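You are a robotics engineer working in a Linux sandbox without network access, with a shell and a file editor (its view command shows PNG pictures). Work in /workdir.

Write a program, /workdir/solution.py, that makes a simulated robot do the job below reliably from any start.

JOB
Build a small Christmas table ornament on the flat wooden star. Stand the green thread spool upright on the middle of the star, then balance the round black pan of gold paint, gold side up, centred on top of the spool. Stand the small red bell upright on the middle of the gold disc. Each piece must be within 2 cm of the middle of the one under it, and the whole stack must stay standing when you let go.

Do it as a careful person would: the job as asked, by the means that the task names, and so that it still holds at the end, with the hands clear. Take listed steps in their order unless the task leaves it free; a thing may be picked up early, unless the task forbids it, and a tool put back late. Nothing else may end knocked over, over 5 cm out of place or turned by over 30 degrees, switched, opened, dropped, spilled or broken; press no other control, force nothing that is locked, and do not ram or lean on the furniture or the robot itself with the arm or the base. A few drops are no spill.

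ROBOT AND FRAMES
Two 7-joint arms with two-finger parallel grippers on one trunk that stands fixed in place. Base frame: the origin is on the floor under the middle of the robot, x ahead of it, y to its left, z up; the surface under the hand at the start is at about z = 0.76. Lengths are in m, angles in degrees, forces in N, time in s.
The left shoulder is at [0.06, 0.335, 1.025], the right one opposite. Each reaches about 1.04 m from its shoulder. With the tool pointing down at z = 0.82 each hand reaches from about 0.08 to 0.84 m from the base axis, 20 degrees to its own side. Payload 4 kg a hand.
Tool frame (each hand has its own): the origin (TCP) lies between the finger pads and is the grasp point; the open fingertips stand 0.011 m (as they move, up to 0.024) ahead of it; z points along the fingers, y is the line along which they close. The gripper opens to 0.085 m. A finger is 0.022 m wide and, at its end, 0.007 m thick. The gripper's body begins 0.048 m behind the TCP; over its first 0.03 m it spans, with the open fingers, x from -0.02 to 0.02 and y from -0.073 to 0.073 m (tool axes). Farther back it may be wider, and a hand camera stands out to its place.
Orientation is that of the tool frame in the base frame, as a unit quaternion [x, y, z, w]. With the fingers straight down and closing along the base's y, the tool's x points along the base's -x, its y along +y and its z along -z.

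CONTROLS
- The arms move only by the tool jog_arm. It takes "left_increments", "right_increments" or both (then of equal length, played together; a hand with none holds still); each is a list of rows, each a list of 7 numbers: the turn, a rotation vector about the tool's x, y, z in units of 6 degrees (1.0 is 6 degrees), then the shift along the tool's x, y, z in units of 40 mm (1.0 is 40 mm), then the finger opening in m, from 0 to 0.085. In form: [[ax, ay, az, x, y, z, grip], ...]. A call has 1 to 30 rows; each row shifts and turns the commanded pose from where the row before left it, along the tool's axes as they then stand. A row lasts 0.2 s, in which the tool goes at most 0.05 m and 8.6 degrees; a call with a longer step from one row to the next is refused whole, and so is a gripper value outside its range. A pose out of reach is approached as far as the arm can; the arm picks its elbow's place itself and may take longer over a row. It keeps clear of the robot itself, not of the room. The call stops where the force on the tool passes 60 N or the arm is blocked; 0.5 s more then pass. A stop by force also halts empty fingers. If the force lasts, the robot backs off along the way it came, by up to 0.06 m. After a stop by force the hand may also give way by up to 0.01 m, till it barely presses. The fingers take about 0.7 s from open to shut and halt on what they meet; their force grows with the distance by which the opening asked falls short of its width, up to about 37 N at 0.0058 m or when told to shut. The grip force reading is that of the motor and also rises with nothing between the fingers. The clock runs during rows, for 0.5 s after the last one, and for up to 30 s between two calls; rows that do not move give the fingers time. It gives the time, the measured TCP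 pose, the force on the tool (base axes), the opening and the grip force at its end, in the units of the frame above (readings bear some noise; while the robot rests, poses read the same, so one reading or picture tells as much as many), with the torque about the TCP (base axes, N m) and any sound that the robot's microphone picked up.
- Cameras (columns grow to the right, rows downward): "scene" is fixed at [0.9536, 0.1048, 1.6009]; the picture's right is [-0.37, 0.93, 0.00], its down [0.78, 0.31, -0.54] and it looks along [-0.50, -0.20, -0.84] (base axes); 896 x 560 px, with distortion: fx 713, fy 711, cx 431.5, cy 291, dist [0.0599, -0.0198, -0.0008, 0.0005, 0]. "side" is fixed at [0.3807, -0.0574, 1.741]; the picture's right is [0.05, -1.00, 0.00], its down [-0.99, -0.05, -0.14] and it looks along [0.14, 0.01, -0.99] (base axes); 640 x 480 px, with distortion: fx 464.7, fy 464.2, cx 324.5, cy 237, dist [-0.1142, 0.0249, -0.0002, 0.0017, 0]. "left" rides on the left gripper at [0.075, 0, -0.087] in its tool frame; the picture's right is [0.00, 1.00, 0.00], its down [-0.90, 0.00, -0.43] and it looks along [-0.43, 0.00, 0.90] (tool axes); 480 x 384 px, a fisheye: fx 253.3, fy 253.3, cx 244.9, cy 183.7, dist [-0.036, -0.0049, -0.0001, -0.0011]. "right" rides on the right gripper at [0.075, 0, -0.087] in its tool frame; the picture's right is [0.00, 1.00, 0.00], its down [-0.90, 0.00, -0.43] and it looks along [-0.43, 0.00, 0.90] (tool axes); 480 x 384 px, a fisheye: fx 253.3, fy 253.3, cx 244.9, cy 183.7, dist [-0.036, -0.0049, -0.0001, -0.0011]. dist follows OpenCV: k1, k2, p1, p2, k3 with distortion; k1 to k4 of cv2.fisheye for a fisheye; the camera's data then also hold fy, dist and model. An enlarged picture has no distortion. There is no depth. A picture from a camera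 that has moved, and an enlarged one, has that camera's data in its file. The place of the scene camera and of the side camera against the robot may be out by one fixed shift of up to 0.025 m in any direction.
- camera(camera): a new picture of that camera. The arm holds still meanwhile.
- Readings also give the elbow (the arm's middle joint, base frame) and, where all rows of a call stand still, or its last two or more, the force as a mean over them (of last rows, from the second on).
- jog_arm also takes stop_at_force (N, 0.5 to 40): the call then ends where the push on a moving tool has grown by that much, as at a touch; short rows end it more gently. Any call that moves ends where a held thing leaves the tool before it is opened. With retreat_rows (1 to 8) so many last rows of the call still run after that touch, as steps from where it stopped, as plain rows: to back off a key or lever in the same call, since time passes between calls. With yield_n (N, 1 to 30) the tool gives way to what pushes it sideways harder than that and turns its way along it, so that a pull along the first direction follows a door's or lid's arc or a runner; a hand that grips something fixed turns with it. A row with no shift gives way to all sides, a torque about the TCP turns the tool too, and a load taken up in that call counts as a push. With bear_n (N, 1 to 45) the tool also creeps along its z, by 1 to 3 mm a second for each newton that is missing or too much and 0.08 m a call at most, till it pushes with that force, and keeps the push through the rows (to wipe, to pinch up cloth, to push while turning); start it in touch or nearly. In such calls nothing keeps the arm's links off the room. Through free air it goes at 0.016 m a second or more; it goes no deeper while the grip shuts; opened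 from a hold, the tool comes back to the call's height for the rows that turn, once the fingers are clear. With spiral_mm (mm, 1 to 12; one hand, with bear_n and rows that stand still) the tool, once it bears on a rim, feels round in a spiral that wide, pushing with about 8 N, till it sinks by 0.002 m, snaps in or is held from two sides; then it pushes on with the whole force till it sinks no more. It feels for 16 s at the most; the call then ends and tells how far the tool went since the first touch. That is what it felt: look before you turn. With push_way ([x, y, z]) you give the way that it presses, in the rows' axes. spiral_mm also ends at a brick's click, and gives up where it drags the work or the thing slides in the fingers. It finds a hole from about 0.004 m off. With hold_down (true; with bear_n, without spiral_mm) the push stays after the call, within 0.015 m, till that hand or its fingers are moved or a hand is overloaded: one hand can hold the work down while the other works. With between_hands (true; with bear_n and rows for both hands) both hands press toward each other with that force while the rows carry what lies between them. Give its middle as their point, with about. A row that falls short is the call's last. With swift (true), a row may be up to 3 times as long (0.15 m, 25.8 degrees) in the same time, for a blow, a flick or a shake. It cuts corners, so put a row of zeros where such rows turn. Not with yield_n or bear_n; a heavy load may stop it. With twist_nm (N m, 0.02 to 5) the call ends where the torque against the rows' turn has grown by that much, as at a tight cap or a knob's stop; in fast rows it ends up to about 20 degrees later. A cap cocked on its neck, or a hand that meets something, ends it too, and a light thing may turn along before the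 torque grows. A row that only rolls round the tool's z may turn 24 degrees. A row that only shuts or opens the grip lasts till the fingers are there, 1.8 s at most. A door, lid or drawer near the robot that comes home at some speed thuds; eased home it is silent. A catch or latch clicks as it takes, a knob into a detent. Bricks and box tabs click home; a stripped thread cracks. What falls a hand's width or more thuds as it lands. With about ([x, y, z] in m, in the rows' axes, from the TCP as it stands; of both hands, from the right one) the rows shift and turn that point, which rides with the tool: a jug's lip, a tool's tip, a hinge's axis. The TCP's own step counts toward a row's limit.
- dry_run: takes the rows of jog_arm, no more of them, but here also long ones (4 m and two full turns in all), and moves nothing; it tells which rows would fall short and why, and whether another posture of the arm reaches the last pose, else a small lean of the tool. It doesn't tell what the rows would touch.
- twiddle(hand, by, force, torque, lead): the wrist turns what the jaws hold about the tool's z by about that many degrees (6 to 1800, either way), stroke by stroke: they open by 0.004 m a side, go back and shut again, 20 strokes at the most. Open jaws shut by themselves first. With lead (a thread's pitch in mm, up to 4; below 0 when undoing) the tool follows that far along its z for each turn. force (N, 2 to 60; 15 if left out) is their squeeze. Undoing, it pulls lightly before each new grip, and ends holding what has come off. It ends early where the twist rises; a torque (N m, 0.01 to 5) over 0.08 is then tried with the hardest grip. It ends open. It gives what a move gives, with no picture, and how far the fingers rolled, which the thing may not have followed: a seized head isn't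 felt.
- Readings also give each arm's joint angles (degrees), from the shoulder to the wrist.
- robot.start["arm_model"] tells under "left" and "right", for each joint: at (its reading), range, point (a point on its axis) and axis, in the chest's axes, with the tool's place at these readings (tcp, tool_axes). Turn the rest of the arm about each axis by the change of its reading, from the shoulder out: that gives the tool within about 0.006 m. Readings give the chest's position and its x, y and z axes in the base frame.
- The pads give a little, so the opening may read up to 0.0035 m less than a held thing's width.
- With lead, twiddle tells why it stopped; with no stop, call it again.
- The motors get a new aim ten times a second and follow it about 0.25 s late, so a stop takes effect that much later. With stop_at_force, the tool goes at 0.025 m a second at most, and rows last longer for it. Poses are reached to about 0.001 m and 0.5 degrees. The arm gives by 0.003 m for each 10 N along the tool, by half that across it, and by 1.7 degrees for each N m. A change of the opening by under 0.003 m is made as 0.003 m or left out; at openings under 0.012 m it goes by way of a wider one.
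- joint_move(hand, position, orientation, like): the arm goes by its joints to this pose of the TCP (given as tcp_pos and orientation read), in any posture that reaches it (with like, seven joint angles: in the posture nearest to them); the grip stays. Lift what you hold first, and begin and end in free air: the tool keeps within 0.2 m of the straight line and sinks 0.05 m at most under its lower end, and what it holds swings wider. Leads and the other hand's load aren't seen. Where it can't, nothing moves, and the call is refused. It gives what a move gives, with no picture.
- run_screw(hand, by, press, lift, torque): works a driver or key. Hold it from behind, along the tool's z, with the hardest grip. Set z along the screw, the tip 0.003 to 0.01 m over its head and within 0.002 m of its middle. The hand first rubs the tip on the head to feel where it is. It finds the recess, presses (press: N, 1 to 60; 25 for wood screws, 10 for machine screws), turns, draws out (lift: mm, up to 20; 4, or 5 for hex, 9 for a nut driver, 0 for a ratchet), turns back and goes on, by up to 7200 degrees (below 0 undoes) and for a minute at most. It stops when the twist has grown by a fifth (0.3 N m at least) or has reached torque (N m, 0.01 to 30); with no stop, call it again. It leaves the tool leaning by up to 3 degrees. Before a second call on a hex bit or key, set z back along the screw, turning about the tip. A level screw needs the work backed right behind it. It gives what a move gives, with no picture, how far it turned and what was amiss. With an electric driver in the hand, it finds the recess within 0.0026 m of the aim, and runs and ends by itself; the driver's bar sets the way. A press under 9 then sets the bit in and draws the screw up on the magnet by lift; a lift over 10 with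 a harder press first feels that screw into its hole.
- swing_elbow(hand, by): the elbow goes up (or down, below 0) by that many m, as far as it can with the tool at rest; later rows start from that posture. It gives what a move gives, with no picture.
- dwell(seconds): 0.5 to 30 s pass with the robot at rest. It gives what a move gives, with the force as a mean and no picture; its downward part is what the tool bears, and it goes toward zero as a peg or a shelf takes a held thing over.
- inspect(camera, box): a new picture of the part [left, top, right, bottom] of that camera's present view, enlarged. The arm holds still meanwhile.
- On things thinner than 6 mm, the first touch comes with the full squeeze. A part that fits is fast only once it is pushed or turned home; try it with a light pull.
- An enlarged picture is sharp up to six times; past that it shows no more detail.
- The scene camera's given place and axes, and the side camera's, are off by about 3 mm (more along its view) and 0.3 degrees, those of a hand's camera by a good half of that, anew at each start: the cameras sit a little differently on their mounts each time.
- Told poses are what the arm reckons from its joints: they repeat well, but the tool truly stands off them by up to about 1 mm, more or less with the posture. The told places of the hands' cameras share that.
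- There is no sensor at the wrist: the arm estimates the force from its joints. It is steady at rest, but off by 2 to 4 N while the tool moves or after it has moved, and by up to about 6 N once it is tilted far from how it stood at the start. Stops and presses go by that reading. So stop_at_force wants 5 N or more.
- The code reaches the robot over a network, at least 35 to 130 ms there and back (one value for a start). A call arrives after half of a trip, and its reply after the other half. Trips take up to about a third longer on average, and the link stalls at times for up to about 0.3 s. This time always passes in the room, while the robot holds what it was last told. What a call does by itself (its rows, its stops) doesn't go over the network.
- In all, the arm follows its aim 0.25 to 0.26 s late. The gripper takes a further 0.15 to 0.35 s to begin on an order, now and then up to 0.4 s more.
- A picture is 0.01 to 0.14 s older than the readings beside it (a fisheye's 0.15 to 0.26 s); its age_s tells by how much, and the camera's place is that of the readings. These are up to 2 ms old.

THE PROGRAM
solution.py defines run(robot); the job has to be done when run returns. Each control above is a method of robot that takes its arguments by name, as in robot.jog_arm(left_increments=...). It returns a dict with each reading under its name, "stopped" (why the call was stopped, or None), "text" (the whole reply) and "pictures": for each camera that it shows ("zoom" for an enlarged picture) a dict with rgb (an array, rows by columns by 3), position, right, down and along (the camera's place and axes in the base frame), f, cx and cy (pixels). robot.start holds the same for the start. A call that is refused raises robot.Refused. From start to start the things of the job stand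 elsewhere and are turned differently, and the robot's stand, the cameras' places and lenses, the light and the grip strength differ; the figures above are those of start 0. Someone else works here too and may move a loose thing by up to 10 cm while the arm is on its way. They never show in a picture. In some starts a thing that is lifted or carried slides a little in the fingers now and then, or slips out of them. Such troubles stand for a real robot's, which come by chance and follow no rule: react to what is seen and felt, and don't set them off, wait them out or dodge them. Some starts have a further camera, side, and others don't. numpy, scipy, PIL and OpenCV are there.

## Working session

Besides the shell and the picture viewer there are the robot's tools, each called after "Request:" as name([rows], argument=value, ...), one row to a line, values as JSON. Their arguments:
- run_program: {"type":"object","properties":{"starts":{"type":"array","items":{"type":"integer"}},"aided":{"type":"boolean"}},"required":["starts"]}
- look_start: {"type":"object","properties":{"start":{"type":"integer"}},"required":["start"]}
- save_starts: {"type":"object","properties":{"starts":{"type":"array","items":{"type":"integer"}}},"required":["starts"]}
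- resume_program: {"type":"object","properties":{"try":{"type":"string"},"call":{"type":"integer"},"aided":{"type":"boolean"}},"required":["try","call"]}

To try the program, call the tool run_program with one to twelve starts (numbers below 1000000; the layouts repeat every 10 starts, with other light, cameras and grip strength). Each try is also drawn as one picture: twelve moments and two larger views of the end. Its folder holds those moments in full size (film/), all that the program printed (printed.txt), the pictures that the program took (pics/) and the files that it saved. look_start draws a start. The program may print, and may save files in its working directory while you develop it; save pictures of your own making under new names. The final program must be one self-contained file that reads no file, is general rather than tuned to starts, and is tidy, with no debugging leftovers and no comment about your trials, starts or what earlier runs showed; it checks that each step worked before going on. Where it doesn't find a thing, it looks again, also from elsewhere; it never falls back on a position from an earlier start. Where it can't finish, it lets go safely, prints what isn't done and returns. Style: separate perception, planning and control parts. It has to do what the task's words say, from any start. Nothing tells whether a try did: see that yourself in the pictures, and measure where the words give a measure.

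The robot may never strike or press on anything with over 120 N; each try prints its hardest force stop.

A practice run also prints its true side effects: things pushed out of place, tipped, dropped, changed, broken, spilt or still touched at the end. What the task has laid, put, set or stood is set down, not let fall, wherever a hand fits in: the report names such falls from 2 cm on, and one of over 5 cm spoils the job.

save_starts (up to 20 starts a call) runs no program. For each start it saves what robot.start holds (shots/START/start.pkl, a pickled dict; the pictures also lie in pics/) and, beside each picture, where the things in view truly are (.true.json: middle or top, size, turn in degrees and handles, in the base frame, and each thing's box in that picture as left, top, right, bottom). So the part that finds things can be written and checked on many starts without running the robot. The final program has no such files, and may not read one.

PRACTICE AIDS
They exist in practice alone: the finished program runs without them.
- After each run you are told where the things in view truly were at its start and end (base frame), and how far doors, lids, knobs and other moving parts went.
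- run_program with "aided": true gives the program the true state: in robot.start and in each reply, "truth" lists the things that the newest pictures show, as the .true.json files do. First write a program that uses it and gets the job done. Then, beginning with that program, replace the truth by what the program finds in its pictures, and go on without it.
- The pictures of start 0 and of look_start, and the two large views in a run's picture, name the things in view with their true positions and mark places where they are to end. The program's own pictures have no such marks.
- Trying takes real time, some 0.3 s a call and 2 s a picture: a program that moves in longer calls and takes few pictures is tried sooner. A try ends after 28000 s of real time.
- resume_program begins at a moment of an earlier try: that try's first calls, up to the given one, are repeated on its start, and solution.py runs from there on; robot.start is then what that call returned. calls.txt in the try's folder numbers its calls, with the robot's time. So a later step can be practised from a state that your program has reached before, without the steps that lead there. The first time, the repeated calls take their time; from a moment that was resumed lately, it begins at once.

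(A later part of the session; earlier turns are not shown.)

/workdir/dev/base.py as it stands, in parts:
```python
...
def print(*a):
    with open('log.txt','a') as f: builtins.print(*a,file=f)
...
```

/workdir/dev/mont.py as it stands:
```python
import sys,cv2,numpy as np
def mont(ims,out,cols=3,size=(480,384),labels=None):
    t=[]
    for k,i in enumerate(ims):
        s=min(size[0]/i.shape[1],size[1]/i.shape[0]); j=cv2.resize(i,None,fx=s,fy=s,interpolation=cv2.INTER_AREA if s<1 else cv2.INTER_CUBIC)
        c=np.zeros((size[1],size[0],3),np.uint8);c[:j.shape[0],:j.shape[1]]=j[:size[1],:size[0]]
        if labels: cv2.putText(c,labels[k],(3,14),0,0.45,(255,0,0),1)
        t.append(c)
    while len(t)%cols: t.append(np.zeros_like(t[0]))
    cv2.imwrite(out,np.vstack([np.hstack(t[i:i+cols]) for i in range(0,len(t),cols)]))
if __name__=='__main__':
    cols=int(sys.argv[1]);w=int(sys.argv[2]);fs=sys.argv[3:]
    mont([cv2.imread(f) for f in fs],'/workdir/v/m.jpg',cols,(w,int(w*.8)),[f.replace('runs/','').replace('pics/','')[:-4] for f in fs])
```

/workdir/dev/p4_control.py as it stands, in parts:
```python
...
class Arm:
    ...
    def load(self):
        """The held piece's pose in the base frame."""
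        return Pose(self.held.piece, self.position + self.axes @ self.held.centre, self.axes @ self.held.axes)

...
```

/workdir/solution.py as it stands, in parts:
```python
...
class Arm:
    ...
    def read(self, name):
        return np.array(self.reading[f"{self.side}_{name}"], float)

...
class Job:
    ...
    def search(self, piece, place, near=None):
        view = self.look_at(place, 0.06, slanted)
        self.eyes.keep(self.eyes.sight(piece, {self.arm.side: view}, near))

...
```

View /workdir/v/m.jpg

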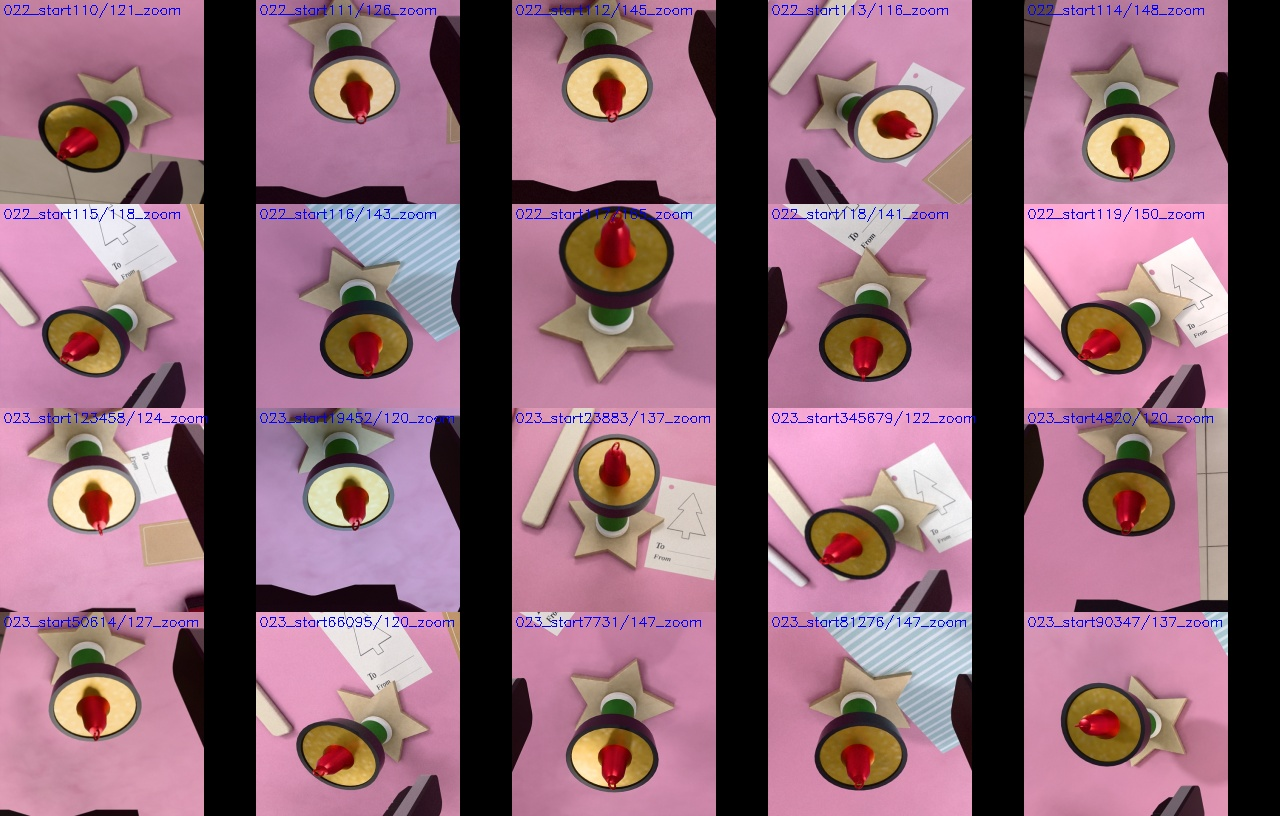

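Request:
run_program(starts=[600130,600241,600352,600463,600574,600685,600796,600807,600918,601029])

```text
start 600130: the program ran to its end; ended at 132 s after 103 calls; force stops 0; side effects: none; picture: runs/024_start600130/film.png
truly, at the start (base frame, m): thread spool middle [0.716, 0.105, 0.781], turned -147.0 degrees; wooden star middle [0.448, 0.084, 0.762], turned 33.0 degrees; gold paint pan middle [0.767, -0.194, 0.766], turned 148.0 degrees; bell ornament middle [0.53, -0.099, 0.769], turned 8.0 degrees; gift tag middle [0.715, -0.305, 0.76], its own corners [[0.674, -0.27, 0.76], [0.667, -0.329, 0.76], [0.756, -0.34, 0.76], [0.763, -0.281, 0.76]], 100% lying open; gift tag middle [0.72, -0.21, 0.76], its own corners [[0.673, -0.184, 0.76], [0.678, -0.244, 0.76], [0.767, -0.236, 0.76], [0.762, -0.176, 0.76]], 100% lying open; bonbon charm middle [0.754, 0.44, 0.763], turned -117.0 degrees; striped card middle [0.825, 0.254, 0.76], its own corners [[0.675, 0.364, 0.76], [0.673, 0.15, 0.76], [0.97, 0.146, 0.76], [0.972, 0.361, 0.76]], 100% lying open; ink pad lid middle [0.724, -0.43, 0.777], turned to -0.0 degrees (shut 0.0, open 150.0); ink pad middle [0.725, -0.43, 0.767], turned -90.0 degrees
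truly, at the end (base frame, m): thread spool middle [0.45, 0.08, 0.786], turned -125.0 degrees; wooden star middle [0.448, 0.085, 0.762], turned 33.0 degrees; gold paint pan middle [0.452, 0.079, 0.813], turned 162.0 degrees; bell ornament middle [0.453, 0.078, 0.828], turned 33.0 degrees
truly, parts that move: ink pad lid turns from 0 (shut) to 150 (open) degrees: -0 at the start, -0 to -0 on the way, -0 at the end
The ornament stands.

start 600241: the program ran to its end; ended at 142 s after 108 calls; force stops 0; side effects: none; picture: runs/024_start600241/film.png
truly, at the start (base frame, m): thread spool middle [0.721, -0.003, 0.781], turned 142.0 degrees; wooden star middle [0.546, -0.217, 0.762], turned 59.0 degrees; gold paint pan middle [0.546, -0.387, 0.765], turned 19.0 degrees; bell ornament middle [0.465, 0.13, 0.769], turned -173.0 degrees; gift tag middle [0.67, -0.26, 0.76], its own corners [[0.623, -0.234, 0.76], [0.628, -0.294, 0.76], [0.717, -0.286, 0.76], [0.712, -0.226, 0.76]], 100% lying open; gift tag middle [0.665, -0.355, 0.76], its own corners [[0.624, -0.32, 0.76], [0.617, -0.379, 0.76], [0.706, -0.39, 0.76], [0.713, -0.331, 0.76]], 100% lying open; striped card middle [0.775, 0.204, 0.76], its own corners [[0.625, 0.314, 0.76], [0.623, 0.1, 0.76], [0.92, 0.096, 0.76], [0.922, 0.311, 0.76]], 100% lying open; paper burnisher middle [0.702, -0.135, 0.763], turned -4.0 degrees; creasing pen middle [0.71, -0.074, 0.765], turned 6.0 degrees; bonbon charm middle [0.704, 0.39, 0.763], turned -117.0 degrees; ruler middle [0.814, 0.195, 0.761], turned -91.0 degrees; ink pad lid middle [0.674, -0.48, 0.777], turned to -0.0 degrees (shut 0.0, open 150.0); ink pad middle [0.675, -0.48, 0.767], turned -90.0 degrees; star stamp middle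 [0.79, -0.38, 0.79], turned -98.0 degrees; graphite pencil middle [0.857, 0.237, 0.764], turned 106.0 degrees; glue stick cap middle [0.85, -0.17, 0.831], turned -90.0 degrees
truly, at the end (base frame, m): thread spool middle [0.549, -0.22, 0.786], turned 118.0 degrees; wooden star middle [0.546, -0.217, 0.762], turned 59.0 degrees; gold paint pan middle [0.55, -0.221, 0.813], turned 69.0 degrees; bell ornament middle [0.551, -0.223, 0.828], turned 174.0 degrees; gift tag middle [0.665, -0.355, 0.76], its own corners [[0.624, -0.32, 0.76], [0.617, -0.379, 0.76], [0.706, -0.39, 0.76], [0.713, -0.331, 0.76]], 100% lying open; gift tag middle [0.67, -0.26, 0.76], its own corners [[0.623, -0.234, 0.76], [0.628, -0.294, 0.76], [0.717, -0.286, 0.76], [0.712, -0.226, 0.76]], 100% lying open; ink pad lid middle [0.674, -0.48, 0.777], turned to -0.0 degrees (shut 0.0, open 150.0); ink pad middle [0.675, -0.48, 0.767], turned -90.0 degrees; bonbon charm middle [0.704, 0.39, 0.763], turned -117.0 degrees
truly, parts that move: ink pad lid turns from 0 (shut) to 150 (open) degrees: -0 at the start, -0 to -0 on the way, -0 at the end
The ornament stands.

start 600352: the program ran to its end; ended at 141 s after 125 calls; force stops 0; side effects: none; picture: runs/024_start600352/film.png
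truly, at the start (base frame, m): thread spool middle [0.651, 0.161, 0.781], turned 166.0 degrees; wooden star middle [0.525, -0.031, 0.762], turned 62.0 degrees; gold paint pan middle [0.578, 0.094, 0.765], turned 114.0 degrees; bell ornament middle [0.601, -0.222, 0.769], turned -169.0 degrees; gift tag middle [0.72, -0.21, 0.76], its own corners [[0.673, -0.184, 0.76], [0.678, -0.244, 0.76], [0.767, -0.236, 0.76], [0.762, -0.176, 0.76]], 100% lying open; gift tag middle [0.715, -0.305, 0.76], its own corners [[0.674, -0.27, 0.76], [0.667, -0.329, 0.76], [0.756, -0.34, 0.76], [0.763, -0.281, 0.76]], 100% lying open; ink pad lid middle [0.724, -0.43, 0.777], turned to -0.0 degrees (shut 0.0, open 150.0); paper burnisher middle [0.752, -0.085, 0.763], turned -4.0 degrees; ink pad middle [0.725, -0.43, 0.767], turned -90.0 degrees; creasing pen middle [0.76, -0.024, 0.765], turned 6.0 degrees; star stamp middle [0.84, -0.33, 0.79], turned -98.0 degrees; bonbon charm middle [0.754, 0.44, 0.763], turned -117.0 degrees
truly, at the end (base frame, m): thread spool middle [0.529, -0.033, 0.786], turned 168.0 degrees; wooden star middle [0.525, -0.031, 0.762], turned 62.0 degrees; gold paint pan middle [0.528, -0.032, 0.813], turned 102.0 degrees; bell ornament middle [0.529, -0.034, 0.828], turned -148.0 degrees
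truly, parts that move: ink pad lid turns from 0 (shut) to 150 (open) degrees: -0 at the start, -0 to -0 on the way, -0 at the end
Looking again: the paint pan does not show between the fingers
The ornament stands.

start 600463: the program ran to its end; ended at 158 s after 119 calls; force stops 0; side effects: none; picture: runs/024_start600463/film.png
truly, at the start (base frame, m): thread spool middle [0.793, 0.067, 0.781], turned 163.0 degrees; wooden star middle [0.705, -0.148, 0.763], turned -85.0 degrees; gold paint pan middle [0.638, -0.3, 0.765], turned -128.0 degrees; bell ornament middle [0.424, 0.024, 0.769], turned -38.0 degrees; gift tag middle [0.715, -0.305, 0.76], its own corners [[0.674, -0.27, 0.76], [0.667, -0.329, 0.76], [0.756, -0.34, 0.76], [0.763, -0.281, 0.76]], 100% lying open; gift tag middle [0.72, -0.21, 0.76], its own corners [[0.673, -0.184, 0.76], [0.678, -0.244, 0.76], [0.767, -0.236, 0.76], [0.762, -0.176, 0.76]], 100% lying open; ink pad lid middle [0.724, -0.43, 0.777], turned to -0.0 degrees (shut 0.0, open 150.0); ink pad middle [0.725, -0.43, 0.767], turned -90.0 degrees
truly, at the end (base frame, m): thread spool middle [0.701, -0.151, 0.786], turned 156.0 degrees; wooden star middle [0.705, -0.148, 0.762], turned -85.0 degrees; gold paint pan middle [0.703, -0.154, 0.813], turned -116.0 degrees; bell ornament middle [0.704, -0.156, 0.828], turned -20.0 degrees
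truly, parts that move: ink pad lid turns from 0 (shut) to 150 (open) degrees: -0 at the start, -0 to -0 on the way, -0 at the end
Looking again: the thread spool does not show between the fingers
The ornament stands.

start 600574: the program ran to its end; ended at 137 s after 108 calls; force stops 0; side effects: none; picture: runs/024_start600574/film.png
truly, at the start (base frame, m): thread spool middle [0.748, 0.177, 0.781], turned -73.0 degrees; wooden star middle [0.414, 0.021, 0.762], turned 80.0 degrees; gold paint pan middle [0.41, -0.246, 0.765], turned -110.0 degrees; bell ornament middle [0.403, -0.163, 0.769], turned -110.0 degrees; gift tag middle [0.67, -0.16, 0.76], its own corners [[0.623, -0.134, 0.76], [0.628, -0.194, 0.76], [0.717, -0.186, 0.76], [0.712, -0.126, 0.76]], 100% lying open; red paper middle [0.71, 0.7, 0.76], its own corners [[0.63, 0.769, 0.76], [0.641, 0.62, 0.76], [0.79, 0.63, 0.76], [0.78, 0.78, 0.76]], 100% lying open; gift tag middle [0.665, -0.255, 0.76], its own corners [[0.624, -0.22, 0.76], [0.617, -0.279, 0.76], [0.706, -0.29, 0.76], [0.713, -0.231, 0.76]], 100% lying open; bonbon charm middle [0.704, 0.49, 0.763], turned -117.0 degrees; paper burnisher middle [0.702, -0.035, 0.763], turned -4.0 degrees; paper strip middle [0.7, 0.86, 0.76], its own corners [[0.628, 0.896, 0.76], [0.623, 0.837, 0.76], [0.772, 0.823, 0.76], [0.778, 0.883, 0.76]], 100% lying open; ink pad lid middle [0.674, -0.38, 0.777], turned to -0.0 degrees (shut 0.0, open 150.0)
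truly, at the end (base frame, m): thread spool middle [0.417, 0.017, 0.786], turned -122.0 degrees; wooden star middle [0.414, 0.021, 0.762], turned 80.0 degrees; gold paint pan middle [0.417, 0.017, 0.813], turned -72.0 degrees; bell ornament middle [0.418, 0.016, 0.828], turned -92.0 degrees; ink pad lid middle [0.674, -0.38, 0.777], turned to -0.0 degrees (shut 0.0, open 150.0); ink pad middle [0.675, -0.38, 0.767], turned -90.0 degrees; gift tag middle [0.665, -0.255, 0.76], its own corners [[0.624, -0.22, 0.76], [0.617, -0.279, 0.76], [0.706, -0.29, 0.76], [0.713, -0.231, 0.76]], 100% lying open
truly, parts that move: ink pad lid turns from 0 (shut) to 150 (open) degrees: -0 at the start, -0 to -0 on the way, -0 at the end
The ornament stands.

start 600685: the program ran to its end; ended at 122 s after 107 calls; force stops 0; side effects: none; picture: runs/024_start600685/film.png
truly, at the start (base frame, m): thread spool middle [0.645, 0.008, 0.781], turned 46.0 degrees; wooden star middle [0.661, -0.175, 0.763], turned -68.0 degrees; gold paint pan middle [0.54, -0.338, 0.765], turned 150.0 degrees; bell ornament middle [0.511, 0.007, 0.769], turned 22.0 degrees; gift tag middle [0.715, -0.305, 0.76], its own corners [[0.674, -0.27, 0.76], [0.667, -0.329, 0.76], [0.756, -0.34, 0.76], [0.763, -0.281, 0.76]], 100% lying open; gift tag middle [0.72, -0.21, 0.76], its own corners [[0.673, -0.184, 0.76], [0.678, -0.244, 0.76], [0.767, -0.236, 0.76], [0.762, -0.176, 0.76]], 100% lying open; ink pad lid middle [0.724, -0.43, 0.777], turned to -0.0 degrees (shut 0.0, open 150.0); ink pad middle [0.725, -0.43, 0.767], turned -90.0 degrees
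truly, at the end (base frame, m): thread spool middle [0.655, -0.173, 0.786], turned -30.0 degrees; wooden star middle [0.661, -0.175, 0.762], turned -67.0 degrees; gold paint pan middle [0.656, -0.17, 0.813], turned 150.0 degrees; bell ornament middle [0.656, -0.168, 0.828], turned 15.0 degrees
truly, parts that move: ink pad lid turns from 0 (shut) to 150 (open) degrees: -0 at the start, -0 to -0 on the way, -0 at the end
The ornament stands.

start 600796: the program ran to its end; ended at 134 s after 110 calls; force stops 0; side effects: none; picture: runs/024_start600796/film.png
truly, at the start (base frame, m): thread spool middle [0.736, -0.152, 0.781], turned -4.0 degrees; wooden star middle [0.658, 0.239, 0.763], turned -90.0 degrees; gold paint pan middle [0.505, -0.037, 0.765], turned 30.0 degrees; bell ornament middle [0.527, -0.194, 0.769], turned 135.0 degrees; gift tag middle [0.715, -0.305, 0.76], its own corners [[0.674, -0.27, 0.76], [0.667, -0.329, 0.76], [0.756, -0.34, 0.76], [0.763, -0.281, 0.76]], 100% lying open; gift tag middle [0.72, -0.21, 0.76], its own corners [[0.673, -0.184, 0.76], [0.678, -0.244, 0.76], [0.767, -0.236, 0.76], [0.762, -0.176, 0.76]], 100% lying open; ink pad lid middle [0.724, -0.43, 0.777], turned to -0.0 degrees (shut 0.0, open 150.0); creasing pen middle [0.76, -0.024, 0.765], turned 6.0 degrees; ink pad middle [0.725, -0.43, 0.767], turned -90.0 degrees; paper burnisher middle [0.752, -0.085, 0.763], turned -4.0 degrees; striped card middle [0.825, 0.255, 0.76], its own corners [[0.675, 0.364, 0.76], [0.673, 0.15, 0.76], [0.97, 0.146, 0.76], [0.972, 0.361, 0.76]], 100% lying open; star stamp middle [0.84, -0.33, 0.79], turned -98.0 degrees; ruler middle [0.864, 0.245, 0.761], turned -91.0 degrees
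truly, at the end (base frame, m): thread spool middle [0.652, 0.238, 0.786], turned -20.0 degrees; wooden star middle [0.658, 0.239, 0.762], turned -90.0 degrees; gold paint pan middle [0.653, 0.238, 0.813], turned 61.0 degrees; bell ornament middle [0.653, 0.238, 0.828], turned 175.0 degrees
truly, parts that move: ink pad lid turns from 0 (shut) to 150 (open) degrees: -0 at the start, -0 to -0 on the way, -0 at the end
The ornament stands.

start 600807: the program ran to its end; ended at 169 s after 135 calls; force stops 0; side effects: none; picture: runs/024_start600807/film.png
truly, at the start (base frame, m): thread spool middle [0.813, 0.092, 0.781], turned 131.0 degrees; wooden star middle [0.573, 0.197, 0.762], turned 55.0 degrees; gold paint pan middle [0.515, -0.141, 0.765], turned -81.0 degrees; bell ornament middle [0.43, -0.146, 0.769], turned 147.0 degrees; gift tag middle [0.72, -0.21, 0.76], its own corners [[0.673, -0.184, 0.76], [0.678, -0.244, 0.76], [0.767, -0.236, 0.76], [0.762, -0.176, 0.76]], 100% lying open; gift tag middle [0.715, -0.305, 0.76], its own corners [[0.674, -0.27, 0.76], [0.667, -0.329, 0.76], [0.756, -0.34, 0.76], [0.763, -0.281, 0.76]], 100% lying open; ink pad lid middle [0.724, -0.43, 0.777], turned to -0.0 degrees (shut 0.0, open 150.0); bonbon charm middle [0.754, 0.44, 0.763], turned -117.0 degrees; ink pad middle [0.725, -0.43, 0.767], turned -90.0 degrees; paper burnisher middle [0.752, -0.085, 0.763], turned -4.0 degrees; striped card middle [0.825, 0.254, 0.76], its own corners [[0.675, 0.364, 0.76], [0.673, 0.15, 0.76], [0.97, 0.146, 0.76], [0.972, 0.361, 0.76]], 100% lying open
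truly, at the end (base frame, m): thread spool middle [0.575, 0.197, 0.786], turned 146.0 degrees; wooden star middle [0.573, 0.197, 0.762], turned 55.0 degrees; gold paint pan middle [0.575, 0.194, 0.813], turned 13.0 degrees; bell ornament middle [0.575, 0.192, 0.828], turned -120.0 degrees
truly, parts that move: ink pad lid turns from 0 (shut) to 150 (open) degrees: -0 at the start, -0 to -0 on the way, -0 at the end
Looking again: the bell does not show between the fingers
The ornament stands.

start 600918: the program ran to its end; ended at 138 s after 118 calls; force stops 0; side effects: none; picture: runs/024_start600918/film.png
truly, at the start (base frame, m): thread spool middle [0.719, -0.18, 0.781], turned -63.0 degrees; wooden star middle [0.597, -0.217, 0.763], turned 157.0 degrees; gold paint pan middle [0.408, 0.019, 0.765], turned 0.0 degrees; bell ornament middle [0.679, -0.032, 0.769], turned 152.0 degrees; gift tag middle [0.67, -0.26, 0.76], its own corners [[0.623, -0.234, 0.76], [0.628, -0.294, 0.76], [0.717, -0.286, 0.76], [0.712, -0.226, 0.76]], 100% lying open; gift tag middle [0.665, -0.355, 0.76], its own corners [[0.624, -0.32, 0.76], [0.617, -0.379, 0.76], [0.706, -0.39, 0.76], [0.713, -0.331, 0.76]], 100% lying open; ink pad lid middle [0.674, -0.48, 0.777], turned to -0.0 degrees (shut 0.0, open 150.0); creasing pen middle [0.71, -0.074, 0.765], turned 6.0 degrees; ink pad middle [0.675, -0.48, 0.767], turned -90.0 degrees; paper burnisher middle [0.702, -0.135, 0.763], turned -4.0 degrees
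truly, at the end (base frame, m): thread spool middle [0.6, -0.213, 0.786], turned -60.0 degrees; wooden star middle [0.597, -0.217, 0.762], turned 157.0 degrees; gold paint pan middle [0.601, -0.213, 0.813], turned 12.0 degrees; bell ornament middle [0.599, -0.214, 0.828], turned 115.0 degrees; gift tag middle [0.665, -0.355, 0.76], its own corners [[0.624, -0.32, 0.76], [0.617, -0.379, 0.76], [0.706, -0.39, 0.76], [0.713, -0.331, 0.76]], 100% lying open; gift tag middle [0.67, -0.26, 0.76], its own corners [[0.623, -0.234, 0.76], [0.628, -0.294, 0.76], [0.717, -0.286, 0.76], [0.712, -0.226, 0.76]], 100% lying open; ink pad lid middle [0.674, -0.48, 0.777], turned to -0.0 degrees (shut 0.0, open 150.0); ink pad middle [0.675, -0.48, 0.767], turned -90.0 degrees; bonbon charm middle [0.704, 0.39, 0.763], turned -117.0 degrees
truly, parts that move: ink pad lid turns from 0 (shut) to 150 (open) degrees: -0 at the start, -0 to -0 on the way, -0 at the end
Looking again: the thread spool does not show between the fingers
The ornament stands.

start 601029: the program ran to its end; ended at 143 s after 119 calls; force stops 0; side effects: none; picture: runs/024_start601029/film.png
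truly, at the start (base frame, m): thread spool middle [0.563, 0.086, 0.781], turned 5.0 degrees; wooden star middle [0.628, -0.165, 0.763], turned -115.0 degrees; gold paint pan middle [0.339, -0.211, 0.765], turned -76.0 degrees; bell ornament middle [0.433, 0.035, 0.769], turned 72.0 degrees; gift tag middle [0.62, -0.21, 0.76], its own corners [[0.573, -0.184, 0.76], [0.578, -0.244, 0.76], [0.667, -0.236, 0.76], [0.662, -0.176, 0.76]], 100% lying open; gift tag middle [0.615, -0.305, 0.76], its own corners [[0.574, -0.27, 0.76], [0.567, -0.329, 0.76], [0.656, -0.34, 0.76], [0.663, -0.281, 0.76]], 100% lying open; paper burnisher middle [0.652, -0.085, 0.763], turned -4.0 degrees; ink pad lid middle [0.624, -0.43, 0.777], turned to -0.0 degrees (shut 0.0, open 150.0); ink pad middle [0.625, -0.43, 0.767], turned -90.0 degrees; star stamp middle [0.74, -0.33, 0.79], turned -98.0 degrees; creasing pen middle [0.66, -0.024, 0.765], turned 6.0 degrees; glue stick cap middle [0.8, -0.12, 0.831], turned -90.0 degrees; striped card middle [0.725, 0.254, 0.76], its own corners [[0.575, 0.364, 0.76], [0.573, 0.15, 0.76], [0.87, 0.146, 0.76], [0.872, 0.361, 0.76]], 100% lying open; glue stick middle [0.8, -0.12, 0.797], turned -90.0 degrees; ruler middle [0.764, 0.245, 0.761], turned -91.0 degrees; bonbon charm middle [0.654, 0.44, 0.763], turned -117.0 degrees
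truly, at the end (base frame, m): thread spool middle [0.625, -0.159, 0.786], turned -61.0 degrees; wooden star middle [0.628, -0.165, 0.762], turned -115.0 degrees; gold paint pan middle [0.624, -0.158, 0.813], turned -66.0 degrees; bell ornament middle [0.624, -0.158, 0.828], turned 75.0 degrees; gift tag middle [0.615, -0.305, 0.76], its own corners [[0.574, -0.27, 0.76], [0.567, -0.329, 0.76], [0.656, -0.34, 0.76], [0.663, -0.281, 0.76]], 100% lying open; ink pad lid middle [0.624, -0.43, 0.777], turned to -0.0 degrees (shut 0.0, open 150.0); ink pad middle [0.625, -0.43, 0.767], turned -90.0 degrees; gift tag middle [0.62, -0.21, 0.76], its own corners [[0.573, -0.184, 0.76], [0.578, -0.244, 0.76], [0.667, -0.236, 0.76], [0.662, -0.177, 0.76]], 100% lying open; bonbon charm middle [0.654, 0.44, 0.763], turned -117.0 degrees
truly, parts that move: ink pad lid turns from 0 (shut) to 150 (open) degrees: -0 at the start, -0 to -0 on the way, -0 at the end
Looking again: the paint pan does not show between the fingers
The ornament stands.
```

```bash
cd /workdir; python3 - <<'E'
import glob,sys,cv2,re
sys.path.insert(0,'dev')
from mont import mont
ims=[];lab=[]
for r in sorted(glob.glob('runs/024_*')):
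    f=sorted(glob.glob(r+'/pics/*_zoom.png'))[-1];ims.append(cv2.imread(f));lab.append('end '+r[14:])
for r in sorted(glob.glob('runs/02[234]_*')):
    t=open(r+'/printed.txt').read()
    m=re.search(r'the (.*) does not show',t)
    if not m: continue
    calls=[l.split()[3] for l in open(r+'/calls.txt') if len(l.split())>3 and l.split()[0].isdigit()]
    zs=sorted(glob.glob(r+'/pics/*_zoom.png'));k=-1
    for i,c in enumerate(calls):
        if c!='inspect': continue
        k+=1
        if calls[i-3:i]==['jog_arm']*3:
            nxt=[x for x in calls[i+1:] if x in('camera','inspect')][0]
            n=calls[i+1:].index(nxt)
            if nxt=='camera' and 0<n<=5:
                ims.append(cv2.imread(zs[k]));lab.append(r[14:]+' '+m[1]);break
    else: print('none',r)
print(len(ims))
mont(ims,'v/m.jpg',5,(240,190),lab)
E
grep -c slipped runs/02[234]_*/printed.txt | grep -v ':0'; grep -l "does not show" runs/02[234]_*/printed.txt | wc -l; cmp solution.py runs/024_start601029/solution.py && echo same; grep -n -i "truth\|open(\|pickle\|LOG(" solution.py
```

```text
23
runs/022_start117/printed.txt:1
runs/022_start119/printed.txt:1
runs/023_start7731/printed.txt:1
13
same
```

View /workdir/v/m.jpg

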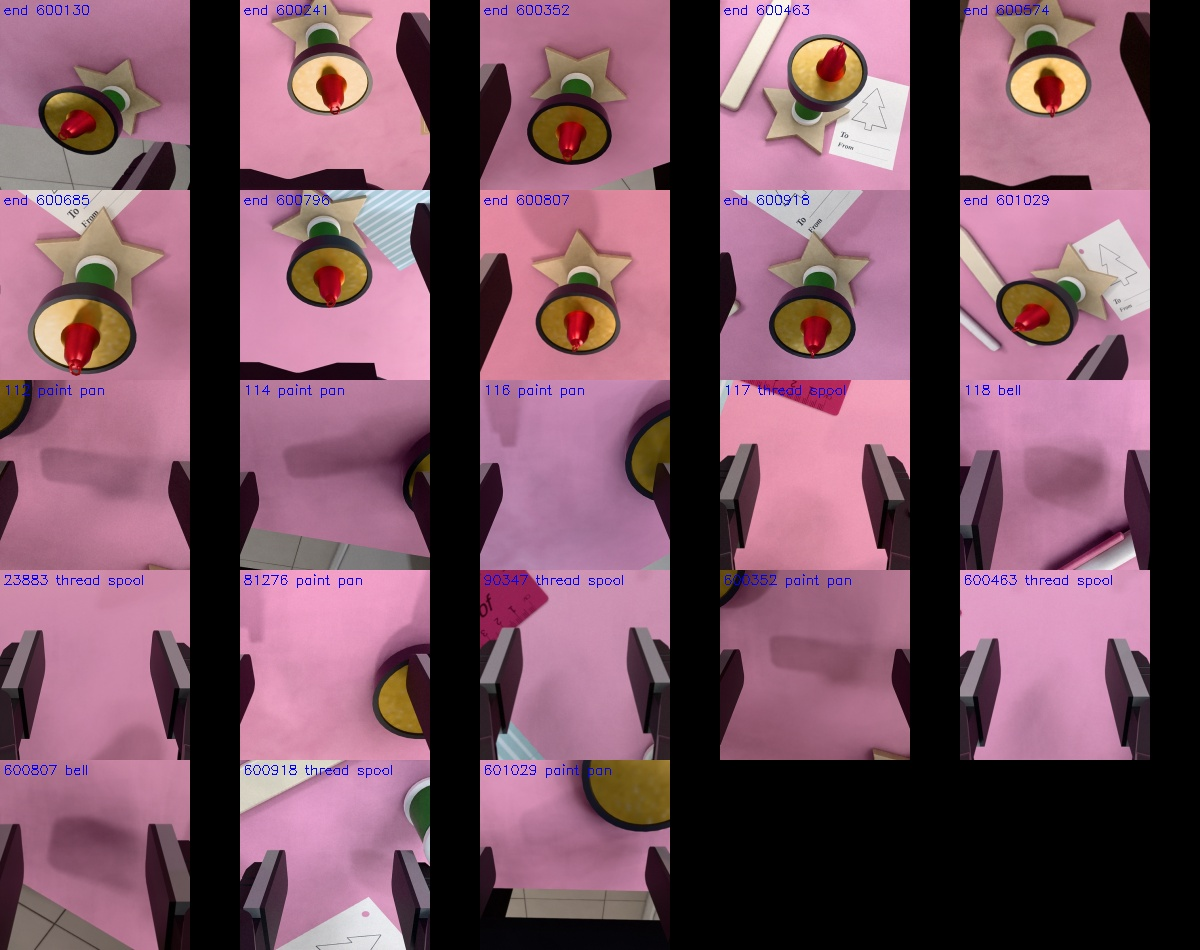

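```bash
cd /workdir; python3 - <<'E'
import glob,re,json,numpy as np
for r in sorted(glob.glob('runs/02[234]_*')):
    t=open(r+'/printed.txt').read()
    m=re.search(r'the (.*) does not show',t)
    if not m: continue
    L=[l.split() for l in open(r+'/calls.txt') if len(l.split())>3 and l.split()[0].isdigit()]
    calls=[l[3] for l in L];T=[float(l[1]) for l in L]
    zs=sorted(glob.glob(r+'/pics/*_zoom.json'));k=-1;out=[]
    for i,c in enumerate(calls):
        if c!='inspect': continue
        k+=1
        if calls[i-3:i]==['jog_arm']*3:
            nxt=[x for x in calls[i+1:] if x in('camera','inspect')][0]
            n=calls[i+1:].index(nxt)
            if nxt=='camera' and 0<n<=5:
                j=i-1
                while calls[j-1] in('jog_arm','swing_elbow'): j-=1
                print(r[14:],m[1],'moves',np.diff(T[j-1:i]).round(1),'cam z',json.load(open(zs[k]))['position'][2]);break
E
```

```text
112 paint pan moves [2.7 1.4 2.2] cam z 0.8762
114 paint pan moves [3.6 1.4 2.2] cam z 0.8693
116 paint pan moves [2.9 1.3 2.2] cam z 0.87
117 thread spool moves [2.8 1.2 2.1] cam z 0.9243
118 bell moves [2.2 1.2 2.2] cam z 0.882
23883 thread spool moves [2.1 1.1 2.2] cam z 0.9241
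81276 paint pan moves [2.7 1.4 2.1] cam z 0.8751
90347 thread spool moves [3.4 1.2 2.1] cam z 0.9204
600352 paint pan moves [2.8 1.3 2.2] cam z 0.8754
600463 thread spool moves [5.4 1.1 3.2 1.5 1.2 2.1] cam z 0.9206
600807 bell moves [2.8 2.5 1.2 1.4 7.4 1.9] cam z 0.8939
600918 thread spool moves [2.4 1.  2.2] cam z 0.8996
601029 paint pan moves [3.5 1.5 2.2] cam z 0.8695
```

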